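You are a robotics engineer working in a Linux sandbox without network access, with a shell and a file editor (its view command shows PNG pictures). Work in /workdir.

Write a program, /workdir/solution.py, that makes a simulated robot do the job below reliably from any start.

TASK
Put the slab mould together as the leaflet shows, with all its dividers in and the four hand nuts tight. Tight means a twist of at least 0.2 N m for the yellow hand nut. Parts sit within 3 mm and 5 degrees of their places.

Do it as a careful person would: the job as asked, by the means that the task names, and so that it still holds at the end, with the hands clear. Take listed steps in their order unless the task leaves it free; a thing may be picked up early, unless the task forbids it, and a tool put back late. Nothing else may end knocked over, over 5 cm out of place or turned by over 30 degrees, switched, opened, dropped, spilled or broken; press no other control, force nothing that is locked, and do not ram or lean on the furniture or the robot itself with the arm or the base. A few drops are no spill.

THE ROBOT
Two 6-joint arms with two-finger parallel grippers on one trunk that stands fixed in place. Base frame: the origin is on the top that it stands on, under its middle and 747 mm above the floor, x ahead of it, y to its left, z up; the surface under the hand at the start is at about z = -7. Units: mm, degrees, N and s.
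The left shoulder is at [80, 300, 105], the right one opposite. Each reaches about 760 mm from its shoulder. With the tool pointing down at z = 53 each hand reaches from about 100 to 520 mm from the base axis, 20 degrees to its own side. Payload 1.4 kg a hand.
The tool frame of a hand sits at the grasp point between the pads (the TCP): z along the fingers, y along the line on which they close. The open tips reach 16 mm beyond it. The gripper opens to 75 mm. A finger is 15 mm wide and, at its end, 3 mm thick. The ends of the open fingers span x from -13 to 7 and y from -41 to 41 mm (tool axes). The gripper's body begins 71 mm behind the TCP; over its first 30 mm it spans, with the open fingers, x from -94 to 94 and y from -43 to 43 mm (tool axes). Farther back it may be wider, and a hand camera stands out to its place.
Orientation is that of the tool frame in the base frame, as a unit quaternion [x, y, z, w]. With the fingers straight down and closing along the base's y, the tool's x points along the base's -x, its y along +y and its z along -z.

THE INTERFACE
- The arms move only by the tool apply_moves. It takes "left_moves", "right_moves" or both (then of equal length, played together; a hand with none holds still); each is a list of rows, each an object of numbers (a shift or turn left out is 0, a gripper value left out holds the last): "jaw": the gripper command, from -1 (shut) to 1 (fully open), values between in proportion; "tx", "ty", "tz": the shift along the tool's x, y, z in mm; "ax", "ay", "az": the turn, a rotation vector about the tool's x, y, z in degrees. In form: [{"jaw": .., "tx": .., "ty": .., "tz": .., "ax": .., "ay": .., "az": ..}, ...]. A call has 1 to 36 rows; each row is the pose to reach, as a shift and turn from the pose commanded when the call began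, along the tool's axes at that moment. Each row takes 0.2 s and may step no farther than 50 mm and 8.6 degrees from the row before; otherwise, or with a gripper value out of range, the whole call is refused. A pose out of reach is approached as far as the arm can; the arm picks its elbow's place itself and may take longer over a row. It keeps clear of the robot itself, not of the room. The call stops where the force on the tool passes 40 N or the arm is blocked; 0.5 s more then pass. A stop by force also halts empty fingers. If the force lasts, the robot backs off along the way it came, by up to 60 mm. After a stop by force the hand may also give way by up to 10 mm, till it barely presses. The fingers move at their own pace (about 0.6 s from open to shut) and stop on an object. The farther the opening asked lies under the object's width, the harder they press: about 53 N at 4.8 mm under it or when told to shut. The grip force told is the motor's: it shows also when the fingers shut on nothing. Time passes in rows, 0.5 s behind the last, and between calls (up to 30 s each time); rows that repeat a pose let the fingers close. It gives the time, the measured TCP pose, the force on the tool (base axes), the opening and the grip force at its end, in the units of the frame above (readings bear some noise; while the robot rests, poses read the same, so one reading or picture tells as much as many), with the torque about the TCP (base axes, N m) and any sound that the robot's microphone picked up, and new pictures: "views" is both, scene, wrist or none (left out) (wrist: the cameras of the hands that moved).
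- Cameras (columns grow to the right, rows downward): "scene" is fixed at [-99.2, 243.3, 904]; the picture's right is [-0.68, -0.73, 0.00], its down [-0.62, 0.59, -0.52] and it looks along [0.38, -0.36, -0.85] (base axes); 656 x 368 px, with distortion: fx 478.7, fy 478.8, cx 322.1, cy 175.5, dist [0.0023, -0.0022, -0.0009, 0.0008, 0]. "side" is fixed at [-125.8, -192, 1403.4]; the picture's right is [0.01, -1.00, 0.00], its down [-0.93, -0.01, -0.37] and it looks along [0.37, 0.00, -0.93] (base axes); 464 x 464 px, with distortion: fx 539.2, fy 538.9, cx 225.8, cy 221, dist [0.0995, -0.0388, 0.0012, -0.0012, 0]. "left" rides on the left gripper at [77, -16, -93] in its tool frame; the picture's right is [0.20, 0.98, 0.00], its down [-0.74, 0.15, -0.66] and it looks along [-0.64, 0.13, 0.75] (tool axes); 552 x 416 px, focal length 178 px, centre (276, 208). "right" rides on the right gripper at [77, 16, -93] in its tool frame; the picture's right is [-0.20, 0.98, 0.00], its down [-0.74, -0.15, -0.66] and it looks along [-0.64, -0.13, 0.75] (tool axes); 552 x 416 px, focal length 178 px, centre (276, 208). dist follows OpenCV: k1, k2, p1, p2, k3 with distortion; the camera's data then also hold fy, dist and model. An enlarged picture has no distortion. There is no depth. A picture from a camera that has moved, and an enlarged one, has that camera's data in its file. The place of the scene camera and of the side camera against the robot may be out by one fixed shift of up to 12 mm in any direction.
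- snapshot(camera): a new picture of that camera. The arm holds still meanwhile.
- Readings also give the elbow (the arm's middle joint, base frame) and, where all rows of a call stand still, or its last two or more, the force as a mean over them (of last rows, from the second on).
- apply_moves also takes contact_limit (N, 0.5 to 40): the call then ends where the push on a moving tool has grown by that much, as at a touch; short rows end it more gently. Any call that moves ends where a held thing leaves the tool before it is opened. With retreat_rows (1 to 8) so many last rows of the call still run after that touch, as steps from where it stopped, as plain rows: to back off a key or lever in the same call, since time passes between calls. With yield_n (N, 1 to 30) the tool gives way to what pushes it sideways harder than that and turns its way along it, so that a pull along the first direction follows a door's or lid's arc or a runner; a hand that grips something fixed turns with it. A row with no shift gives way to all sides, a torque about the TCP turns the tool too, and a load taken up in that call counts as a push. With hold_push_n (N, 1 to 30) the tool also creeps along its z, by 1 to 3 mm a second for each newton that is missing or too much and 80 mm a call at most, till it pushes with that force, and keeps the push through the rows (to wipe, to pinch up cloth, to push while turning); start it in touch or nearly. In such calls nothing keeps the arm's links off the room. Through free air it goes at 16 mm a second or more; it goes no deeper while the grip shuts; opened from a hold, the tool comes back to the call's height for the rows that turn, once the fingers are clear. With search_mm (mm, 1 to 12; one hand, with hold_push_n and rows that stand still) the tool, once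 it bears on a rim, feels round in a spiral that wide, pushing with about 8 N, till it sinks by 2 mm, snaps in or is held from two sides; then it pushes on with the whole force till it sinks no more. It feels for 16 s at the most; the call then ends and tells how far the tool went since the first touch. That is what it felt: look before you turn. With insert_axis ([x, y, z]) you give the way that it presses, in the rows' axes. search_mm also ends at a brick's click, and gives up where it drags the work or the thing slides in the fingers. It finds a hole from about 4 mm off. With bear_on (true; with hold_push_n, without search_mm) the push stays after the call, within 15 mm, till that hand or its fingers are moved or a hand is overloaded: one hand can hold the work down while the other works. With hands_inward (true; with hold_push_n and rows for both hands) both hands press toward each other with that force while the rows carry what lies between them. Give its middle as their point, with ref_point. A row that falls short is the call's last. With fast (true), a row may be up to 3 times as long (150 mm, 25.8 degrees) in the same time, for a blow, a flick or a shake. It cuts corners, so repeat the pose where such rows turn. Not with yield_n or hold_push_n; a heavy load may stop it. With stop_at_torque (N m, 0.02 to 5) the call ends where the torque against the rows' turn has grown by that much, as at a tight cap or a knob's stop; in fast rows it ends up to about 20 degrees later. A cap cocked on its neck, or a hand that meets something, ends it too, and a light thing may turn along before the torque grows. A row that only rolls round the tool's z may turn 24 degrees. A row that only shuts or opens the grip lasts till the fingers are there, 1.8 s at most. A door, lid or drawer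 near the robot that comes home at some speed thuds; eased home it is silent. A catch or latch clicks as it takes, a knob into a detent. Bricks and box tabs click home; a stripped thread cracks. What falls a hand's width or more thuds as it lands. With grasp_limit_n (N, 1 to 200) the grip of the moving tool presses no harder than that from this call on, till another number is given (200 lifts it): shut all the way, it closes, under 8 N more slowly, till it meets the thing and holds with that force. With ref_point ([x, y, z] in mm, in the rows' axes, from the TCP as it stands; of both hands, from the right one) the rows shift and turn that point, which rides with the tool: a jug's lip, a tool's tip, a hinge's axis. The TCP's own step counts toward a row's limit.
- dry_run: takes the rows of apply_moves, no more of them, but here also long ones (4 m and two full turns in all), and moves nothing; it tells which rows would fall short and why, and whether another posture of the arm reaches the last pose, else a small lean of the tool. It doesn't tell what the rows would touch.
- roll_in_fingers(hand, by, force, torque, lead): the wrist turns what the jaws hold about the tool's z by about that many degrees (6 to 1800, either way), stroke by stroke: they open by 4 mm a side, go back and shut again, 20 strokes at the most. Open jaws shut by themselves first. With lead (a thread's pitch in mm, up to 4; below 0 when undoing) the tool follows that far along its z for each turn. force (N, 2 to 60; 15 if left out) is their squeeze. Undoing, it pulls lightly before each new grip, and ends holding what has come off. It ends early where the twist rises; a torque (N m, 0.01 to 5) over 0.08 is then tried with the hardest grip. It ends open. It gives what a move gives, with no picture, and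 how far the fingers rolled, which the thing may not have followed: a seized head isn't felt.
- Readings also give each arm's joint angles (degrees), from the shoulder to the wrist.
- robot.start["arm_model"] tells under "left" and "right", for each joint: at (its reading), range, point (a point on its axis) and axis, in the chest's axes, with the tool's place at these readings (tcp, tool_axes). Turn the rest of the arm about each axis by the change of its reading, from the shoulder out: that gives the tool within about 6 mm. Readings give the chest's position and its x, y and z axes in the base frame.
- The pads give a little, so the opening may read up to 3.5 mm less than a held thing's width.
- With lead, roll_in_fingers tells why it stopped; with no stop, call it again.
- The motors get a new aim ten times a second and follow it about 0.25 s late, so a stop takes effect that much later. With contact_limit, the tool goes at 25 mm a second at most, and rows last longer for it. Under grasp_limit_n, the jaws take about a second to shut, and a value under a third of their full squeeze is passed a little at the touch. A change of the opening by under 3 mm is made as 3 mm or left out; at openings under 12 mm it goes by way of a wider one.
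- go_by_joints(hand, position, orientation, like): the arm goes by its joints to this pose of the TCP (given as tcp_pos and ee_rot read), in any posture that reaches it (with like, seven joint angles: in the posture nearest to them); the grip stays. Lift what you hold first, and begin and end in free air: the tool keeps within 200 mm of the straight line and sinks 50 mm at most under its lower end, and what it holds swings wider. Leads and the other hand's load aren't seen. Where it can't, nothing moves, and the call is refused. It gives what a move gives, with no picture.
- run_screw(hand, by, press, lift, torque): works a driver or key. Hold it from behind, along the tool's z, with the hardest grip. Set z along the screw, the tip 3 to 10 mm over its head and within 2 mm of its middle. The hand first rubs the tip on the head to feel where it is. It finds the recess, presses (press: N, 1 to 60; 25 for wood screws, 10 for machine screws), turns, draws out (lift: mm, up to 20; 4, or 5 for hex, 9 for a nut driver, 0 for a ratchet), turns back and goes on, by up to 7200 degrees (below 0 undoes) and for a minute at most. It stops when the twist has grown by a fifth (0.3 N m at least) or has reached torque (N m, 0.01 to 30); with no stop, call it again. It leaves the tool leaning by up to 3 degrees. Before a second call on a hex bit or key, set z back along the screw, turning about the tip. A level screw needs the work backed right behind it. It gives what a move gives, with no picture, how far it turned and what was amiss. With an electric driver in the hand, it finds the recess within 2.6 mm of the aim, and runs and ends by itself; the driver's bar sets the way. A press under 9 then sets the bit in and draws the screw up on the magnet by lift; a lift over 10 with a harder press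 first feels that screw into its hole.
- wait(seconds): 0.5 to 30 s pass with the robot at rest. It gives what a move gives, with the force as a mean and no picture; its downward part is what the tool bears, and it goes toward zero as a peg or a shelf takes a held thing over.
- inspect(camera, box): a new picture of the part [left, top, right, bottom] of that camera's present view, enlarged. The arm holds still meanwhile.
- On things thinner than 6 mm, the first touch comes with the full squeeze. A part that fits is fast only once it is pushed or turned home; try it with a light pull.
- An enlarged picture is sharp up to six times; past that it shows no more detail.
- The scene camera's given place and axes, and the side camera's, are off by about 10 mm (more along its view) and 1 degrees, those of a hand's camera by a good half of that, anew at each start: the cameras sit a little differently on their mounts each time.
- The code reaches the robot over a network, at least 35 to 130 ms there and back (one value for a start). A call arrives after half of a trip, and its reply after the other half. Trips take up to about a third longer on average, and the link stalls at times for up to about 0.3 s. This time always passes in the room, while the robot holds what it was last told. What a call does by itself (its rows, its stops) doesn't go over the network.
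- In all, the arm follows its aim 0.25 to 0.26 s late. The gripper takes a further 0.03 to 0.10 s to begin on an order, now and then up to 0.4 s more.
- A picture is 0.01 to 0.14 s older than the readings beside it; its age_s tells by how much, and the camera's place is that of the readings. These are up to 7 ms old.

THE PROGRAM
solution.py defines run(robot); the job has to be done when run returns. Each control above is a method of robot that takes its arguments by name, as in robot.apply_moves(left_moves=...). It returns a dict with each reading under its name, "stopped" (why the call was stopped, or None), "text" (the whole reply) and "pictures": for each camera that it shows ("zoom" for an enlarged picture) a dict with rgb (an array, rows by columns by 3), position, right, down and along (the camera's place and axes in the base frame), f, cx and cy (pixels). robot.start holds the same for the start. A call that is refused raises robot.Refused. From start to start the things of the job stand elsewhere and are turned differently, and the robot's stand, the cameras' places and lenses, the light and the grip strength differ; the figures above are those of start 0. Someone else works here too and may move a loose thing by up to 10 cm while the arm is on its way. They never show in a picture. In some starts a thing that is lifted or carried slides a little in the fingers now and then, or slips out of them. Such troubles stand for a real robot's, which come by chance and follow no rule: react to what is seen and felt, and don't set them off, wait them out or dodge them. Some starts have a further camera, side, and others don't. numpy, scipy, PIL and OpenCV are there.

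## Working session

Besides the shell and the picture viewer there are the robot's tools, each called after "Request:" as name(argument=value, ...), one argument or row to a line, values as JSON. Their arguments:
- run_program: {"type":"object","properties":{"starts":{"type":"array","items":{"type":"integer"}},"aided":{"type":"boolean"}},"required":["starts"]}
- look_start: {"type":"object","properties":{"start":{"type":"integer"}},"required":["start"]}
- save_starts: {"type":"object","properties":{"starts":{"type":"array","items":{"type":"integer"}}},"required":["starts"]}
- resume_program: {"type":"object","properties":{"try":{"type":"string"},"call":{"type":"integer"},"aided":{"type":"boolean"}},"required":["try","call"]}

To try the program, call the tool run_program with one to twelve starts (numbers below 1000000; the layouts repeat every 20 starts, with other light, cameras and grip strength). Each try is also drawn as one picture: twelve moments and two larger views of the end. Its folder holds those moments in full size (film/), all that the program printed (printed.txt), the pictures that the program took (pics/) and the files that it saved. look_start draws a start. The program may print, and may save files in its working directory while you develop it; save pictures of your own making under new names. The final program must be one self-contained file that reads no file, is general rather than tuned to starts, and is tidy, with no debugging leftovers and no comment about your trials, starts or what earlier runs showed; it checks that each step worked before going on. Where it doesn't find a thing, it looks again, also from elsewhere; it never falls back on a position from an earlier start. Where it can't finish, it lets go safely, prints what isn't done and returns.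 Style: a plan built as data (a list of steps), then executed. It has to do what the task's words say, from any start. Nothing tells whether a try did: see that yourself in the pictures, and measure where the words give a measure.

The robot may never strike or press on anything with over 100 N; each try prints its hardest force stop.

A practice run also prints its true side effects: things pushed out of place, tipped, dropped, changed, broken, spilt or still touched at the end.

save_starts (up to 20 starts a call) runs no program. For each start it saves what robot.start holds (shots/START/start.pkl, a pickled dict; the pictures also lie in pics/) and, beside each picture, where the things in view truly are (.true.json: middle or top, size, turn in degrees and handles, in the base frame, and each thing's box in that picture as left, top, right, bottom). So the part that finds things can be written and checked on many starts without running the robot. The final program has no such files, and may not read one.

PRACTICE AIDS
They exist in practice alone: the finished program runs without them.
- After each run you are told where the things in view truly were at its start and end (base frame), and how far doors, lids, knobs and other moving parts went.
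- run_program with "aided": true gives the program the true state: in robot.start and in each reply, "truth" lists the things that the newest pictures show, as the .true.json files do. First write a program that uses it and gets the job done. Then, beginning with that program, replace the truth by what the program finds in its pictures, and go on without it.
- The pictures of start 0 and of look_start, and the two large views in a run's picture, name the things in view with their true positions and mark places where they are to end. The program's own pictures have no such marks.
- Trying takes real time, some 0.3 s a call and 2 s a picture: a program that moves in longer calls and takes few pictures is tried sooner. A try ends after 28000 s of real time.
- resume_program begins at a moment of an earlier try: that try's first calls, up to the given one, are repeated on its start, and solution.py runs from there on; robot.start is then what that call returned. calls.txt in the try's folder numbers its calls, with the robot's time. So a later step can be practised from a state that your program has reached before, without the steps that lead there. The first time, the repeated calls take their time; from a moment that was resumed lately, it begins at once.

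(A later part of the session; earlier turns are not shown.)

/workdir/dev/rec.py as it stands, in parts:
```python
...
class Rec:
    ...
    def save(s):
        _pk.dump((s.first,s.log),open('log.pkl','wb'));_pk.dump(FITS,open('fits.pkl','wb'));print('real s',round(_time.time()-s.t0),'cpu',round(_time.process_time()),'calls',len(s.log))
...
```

View /tmp/c144.png

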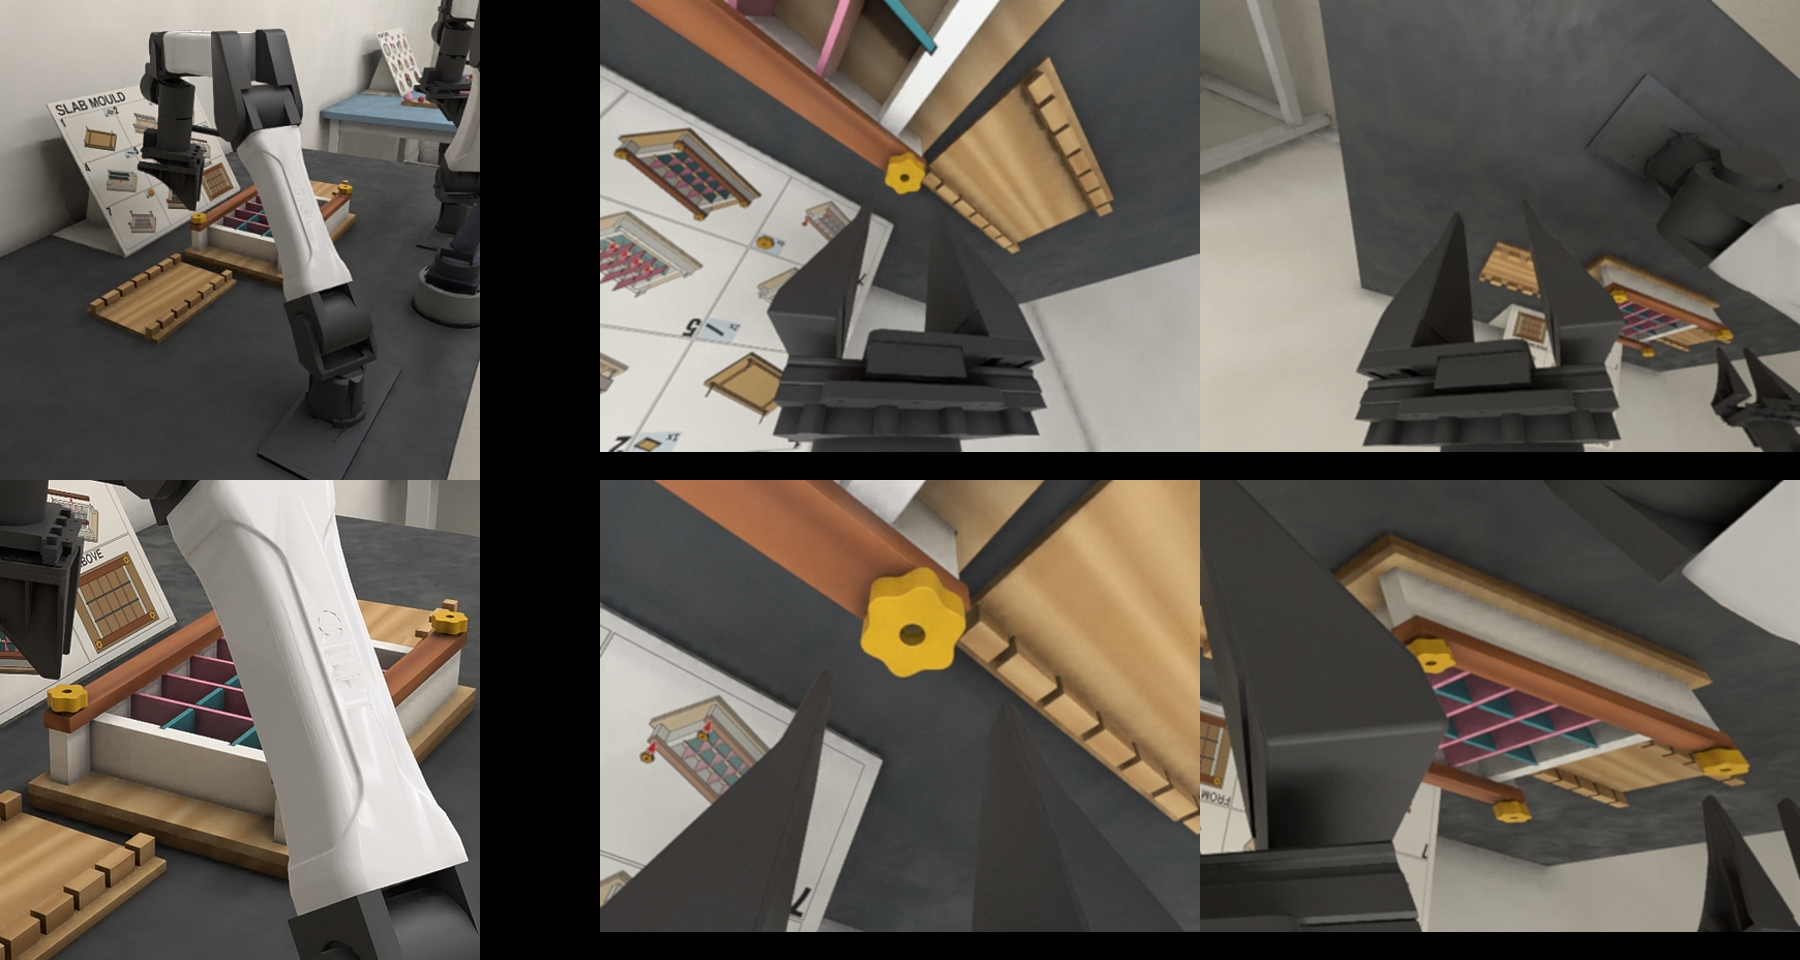

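View /workdir/runs/037_start142/film.png

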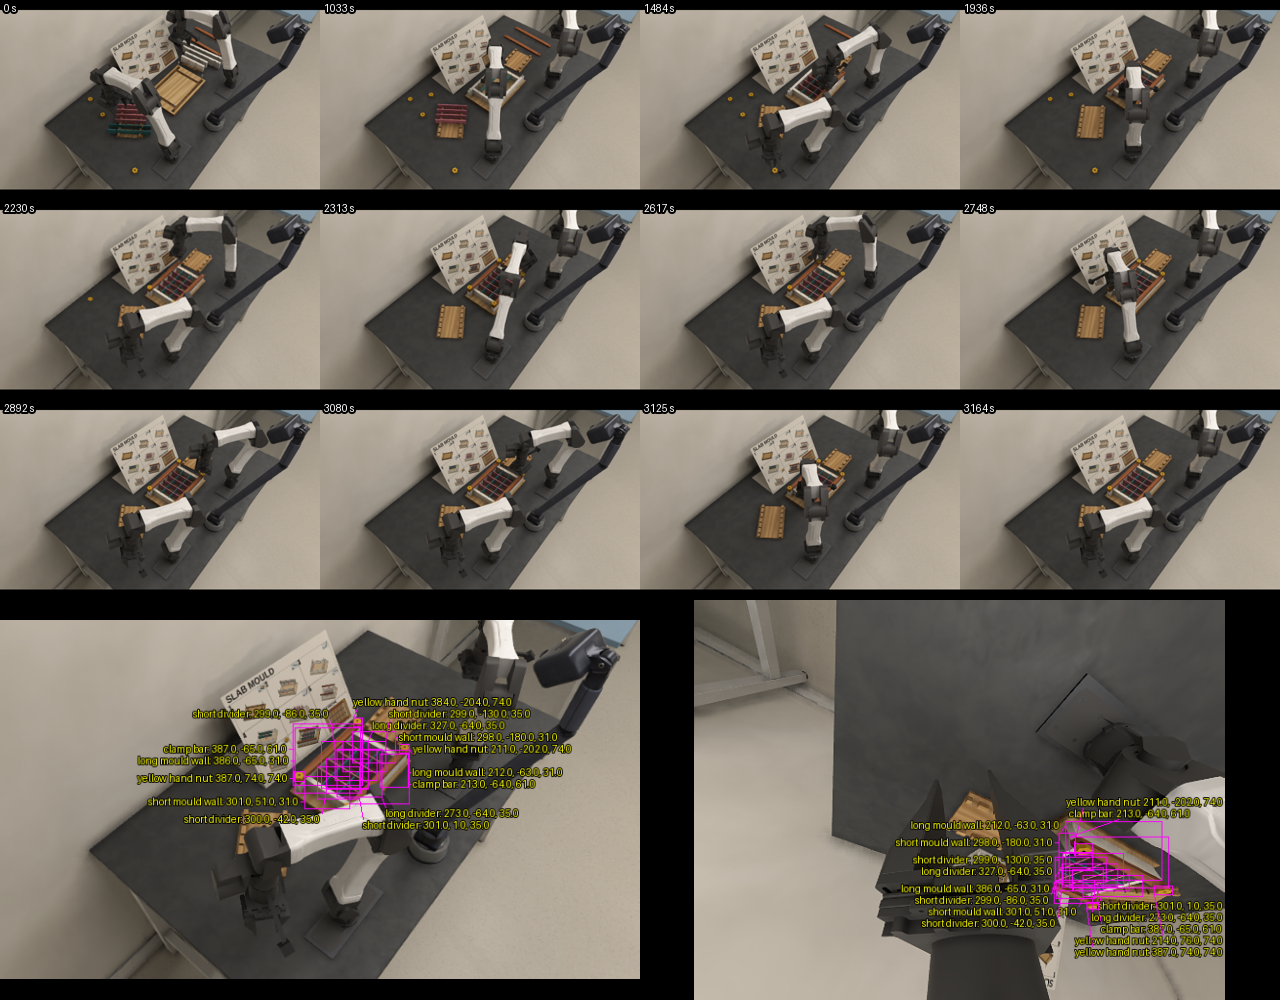

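View /workdir/runs/037_start145/film.png

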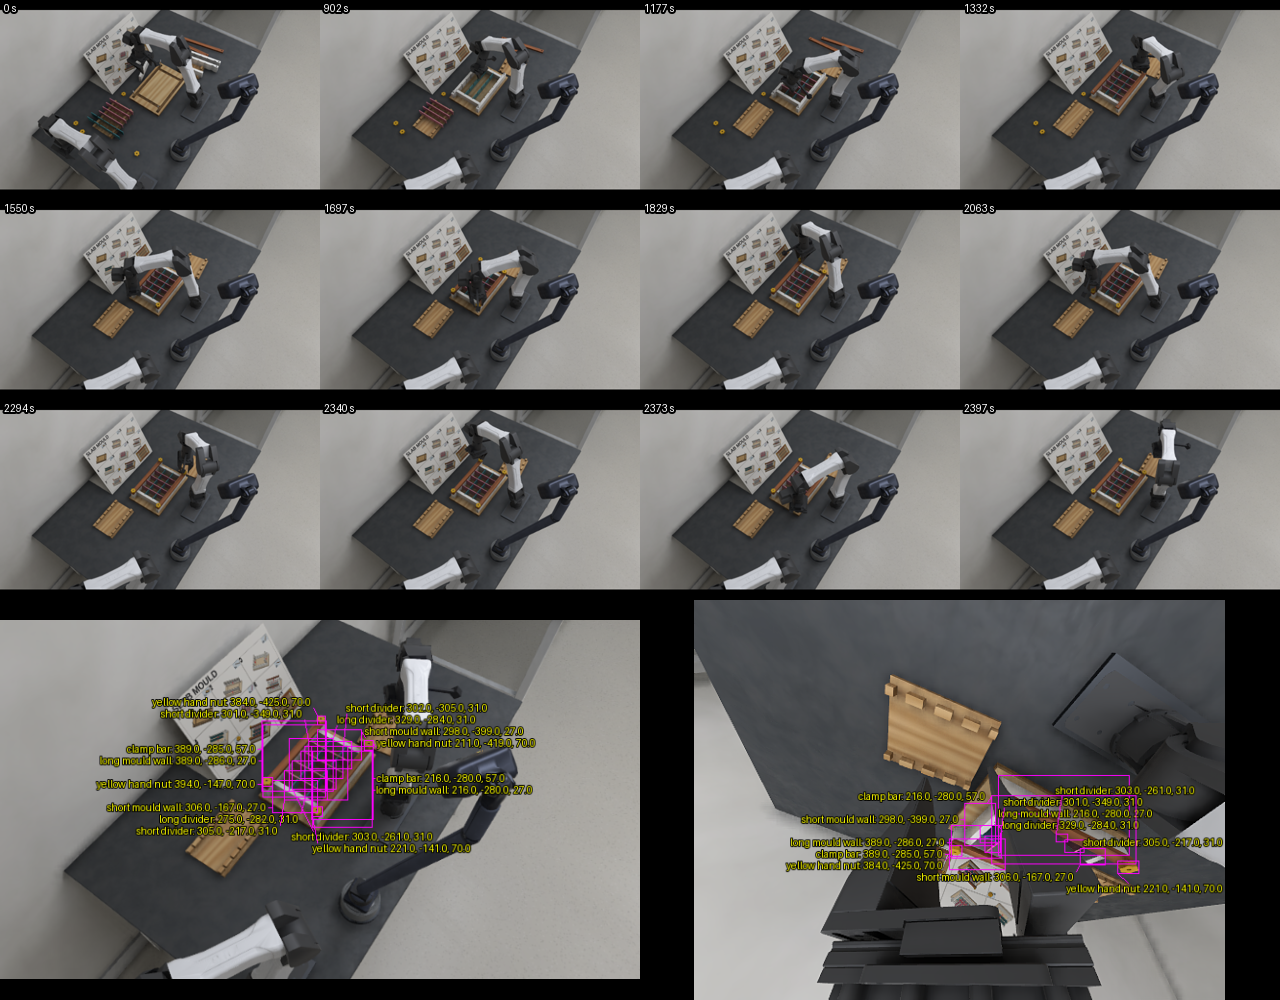

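```bash
cd /workdir && cmp solution.py runs/037_start144/solution.py && echo same && python3 -c "
import os,json
from PIL import Image, ImageDraw
d='runs/037_start144/pics/'
names=sorted([n for n in os.listdir(d) if n.endswith('.png')],key=lambda n:int(n.split('_')[0]))
tail=names[-72:]
sel=[]
for a,b in zip(tail,tail[1:]):
    if 'zoom' in b and ('right' in a or 'scene' in a):
        sel.append((a,b))
sel=sel[:12]
print(sel)
W=440;H=330
o=Image.new('RGB',(W*4,H*3))
for k,(a,b) in enumerate(sel):
    i=Image.open(d+b).convert('RGB')
    s=min(W/i.width,H/i.height)
    i=i.resize((int(i.width*s),int(i.height*s)))
    ImageDraw.Draw(i).text((4,4),a+' '+b,fill=(255,0,0))
    o.paste(i,((k%4)*W,(k//4)*H))
o.save('/tmp/c144b.png')
"
```

```text
same
[('2423_right.png', '2424_zoom.png'), ('2425_scene.png', '2426_zoom.png'), ('2433_right.png', '2434_zoom.png'), ('2435_scene.png', '2436_zoom.png'), ('2451_right.png', '2452_zoom.png'), ('2453_scene.png', '2454_zoom.png'), ('2461_right.png', '2462_zoom.png'), ('2463_scene.png', '2464_zoom.png'), ('2480_right.png', '2481_zoom.png'), ('2482_scene.png', '2483_zoom.png'), ('2493_scene.png', '2494_zoom.png'), ('2497_right.png', '2498_zoom.png')]
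```

View /tmp/c144b.png

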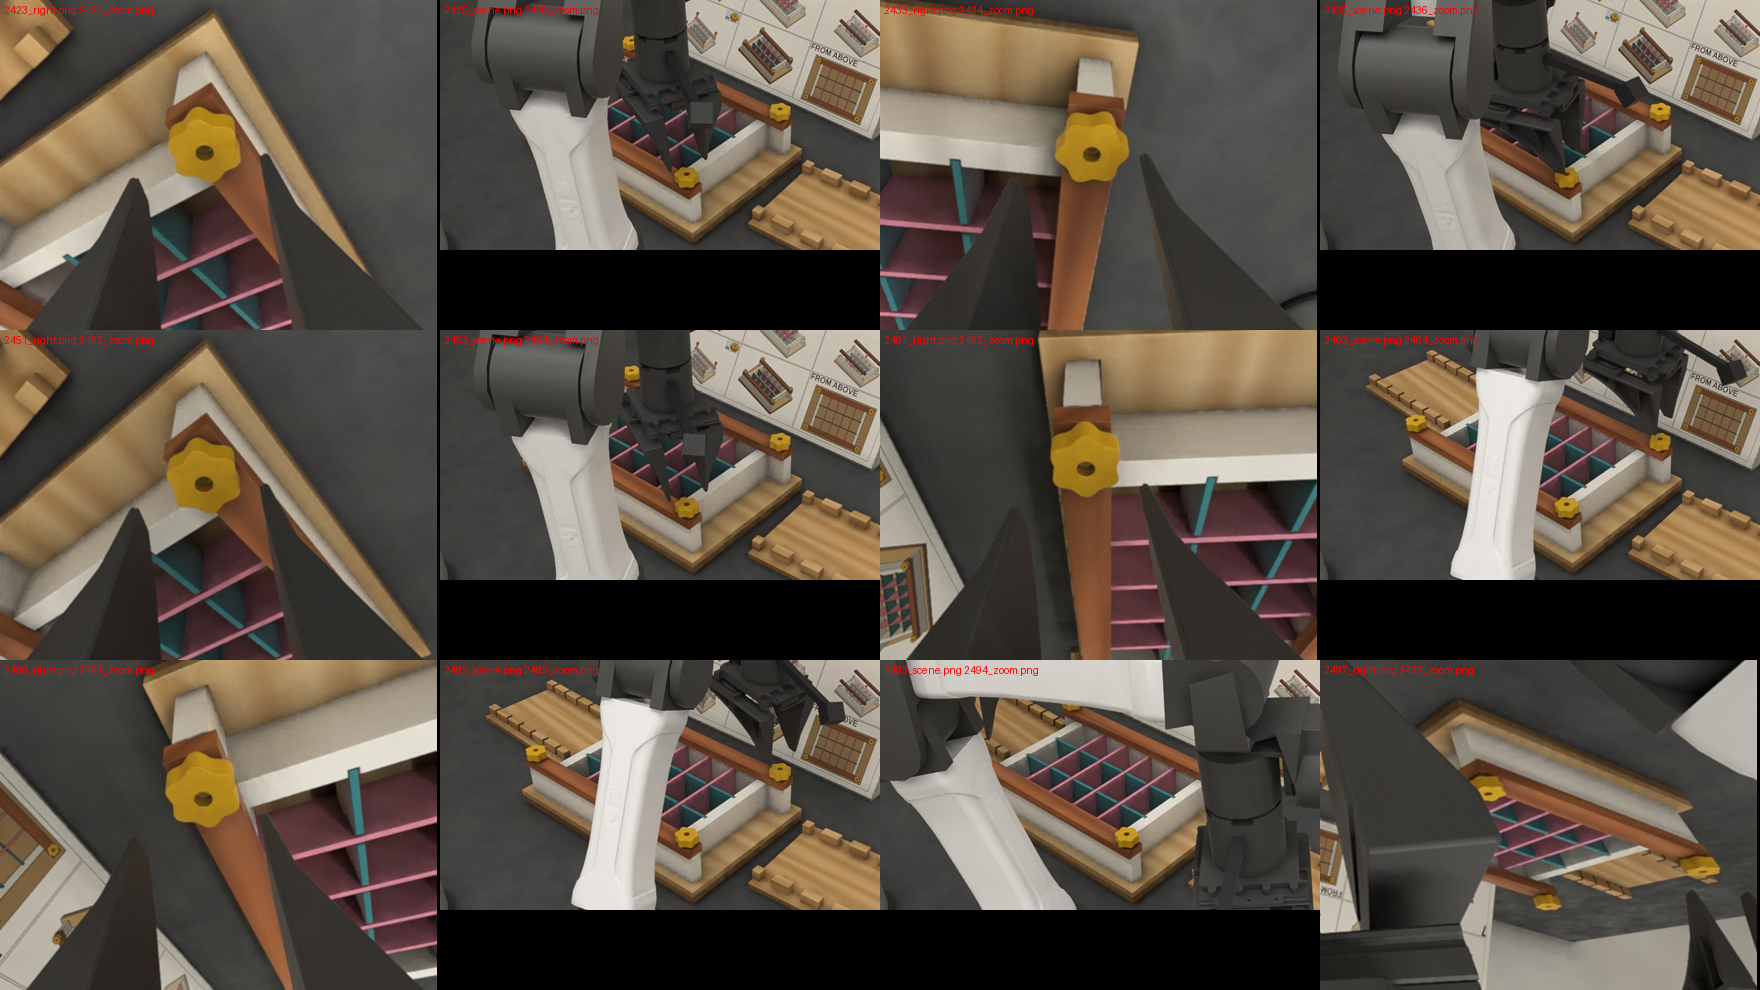

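```bash
cd /workdir && python3 -m py_compile solution.py && wc -l solution.py && grep -nE "^(import|from) " solution.py; grep -nE "open\(|truth|pickle|imwrite|\.save\(|np\.load|TODO|debug" solution.py; grep -n "print(" solution.py; for s in $(seq 136 147); do cmp -s solution.py runs/037_start$s/solution.py && echo -n "$s same: "; tr '\n' '|' < runs/037_start$s/printed.txt; echo; done
```

```text
2708 solution.py
2:import contextlib
3:import copy
4:import functools
5:import itertools
6:from collections import Counter, namedtuple
8:import cv2
9:import numpy as np
10:from scipy import ndimage
11:from scipy.spatial.transform import Rotation
2697:            print(f"{step.words}: {trouble}")
2706:            print("Not done: " + "; ".join(left.words for left in PLAN[done:]) + ".")
2708:    print("The slab mould is together and its four hand nuts are tight.")
136 same: The slab mould is together and its four hand nuts are tight.|
137 same: The slab mould is together and its four hand nuts are tight.|
138 same: The slab mould is together and its four hand nuts are tight.|
139 same: The slab mould is together and its four hand nuts are tight.|
140 same: The slab mould is together and its four hand nuts are tight.|
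141 same: put in hand nut 1: the hand nut is not where it was|The slab mould is together and its four hand nuts are tight.|
142 same: put in long wall 2: the left hand lost what it held|put in long wall 2: the right hand lost what it held|put in clamp bar 1: the clamp bar is not where it was|put in clamp bar 2: the right hand lost what it held|put in clamp bar 2: the right hand lost what it held|put in hand nut 3: the left hand lost what it held|The slab mould is together and its four hand nuts are tight.|
143 same: The slab mould is together and its four hand nuts are tight.|
144 same: put in long divider 2: the left arm can't reach there|put in long divider 2: the long divider does not go into its seat|The slab mould is together and its four hand nuts are tight.|
145 same: put in short wall 2: the right hand lost what it held|put in long divider 1: the right hand lost what it held|The slab mould is together and its four hand nuts are tight.|
146 same: put in clamp bar 2: the clamp bar is not where it was|The slab mould is together and its four hand nuts are tight.|
147 same: The slab mould is together and its four hand nuts are tight.|
```

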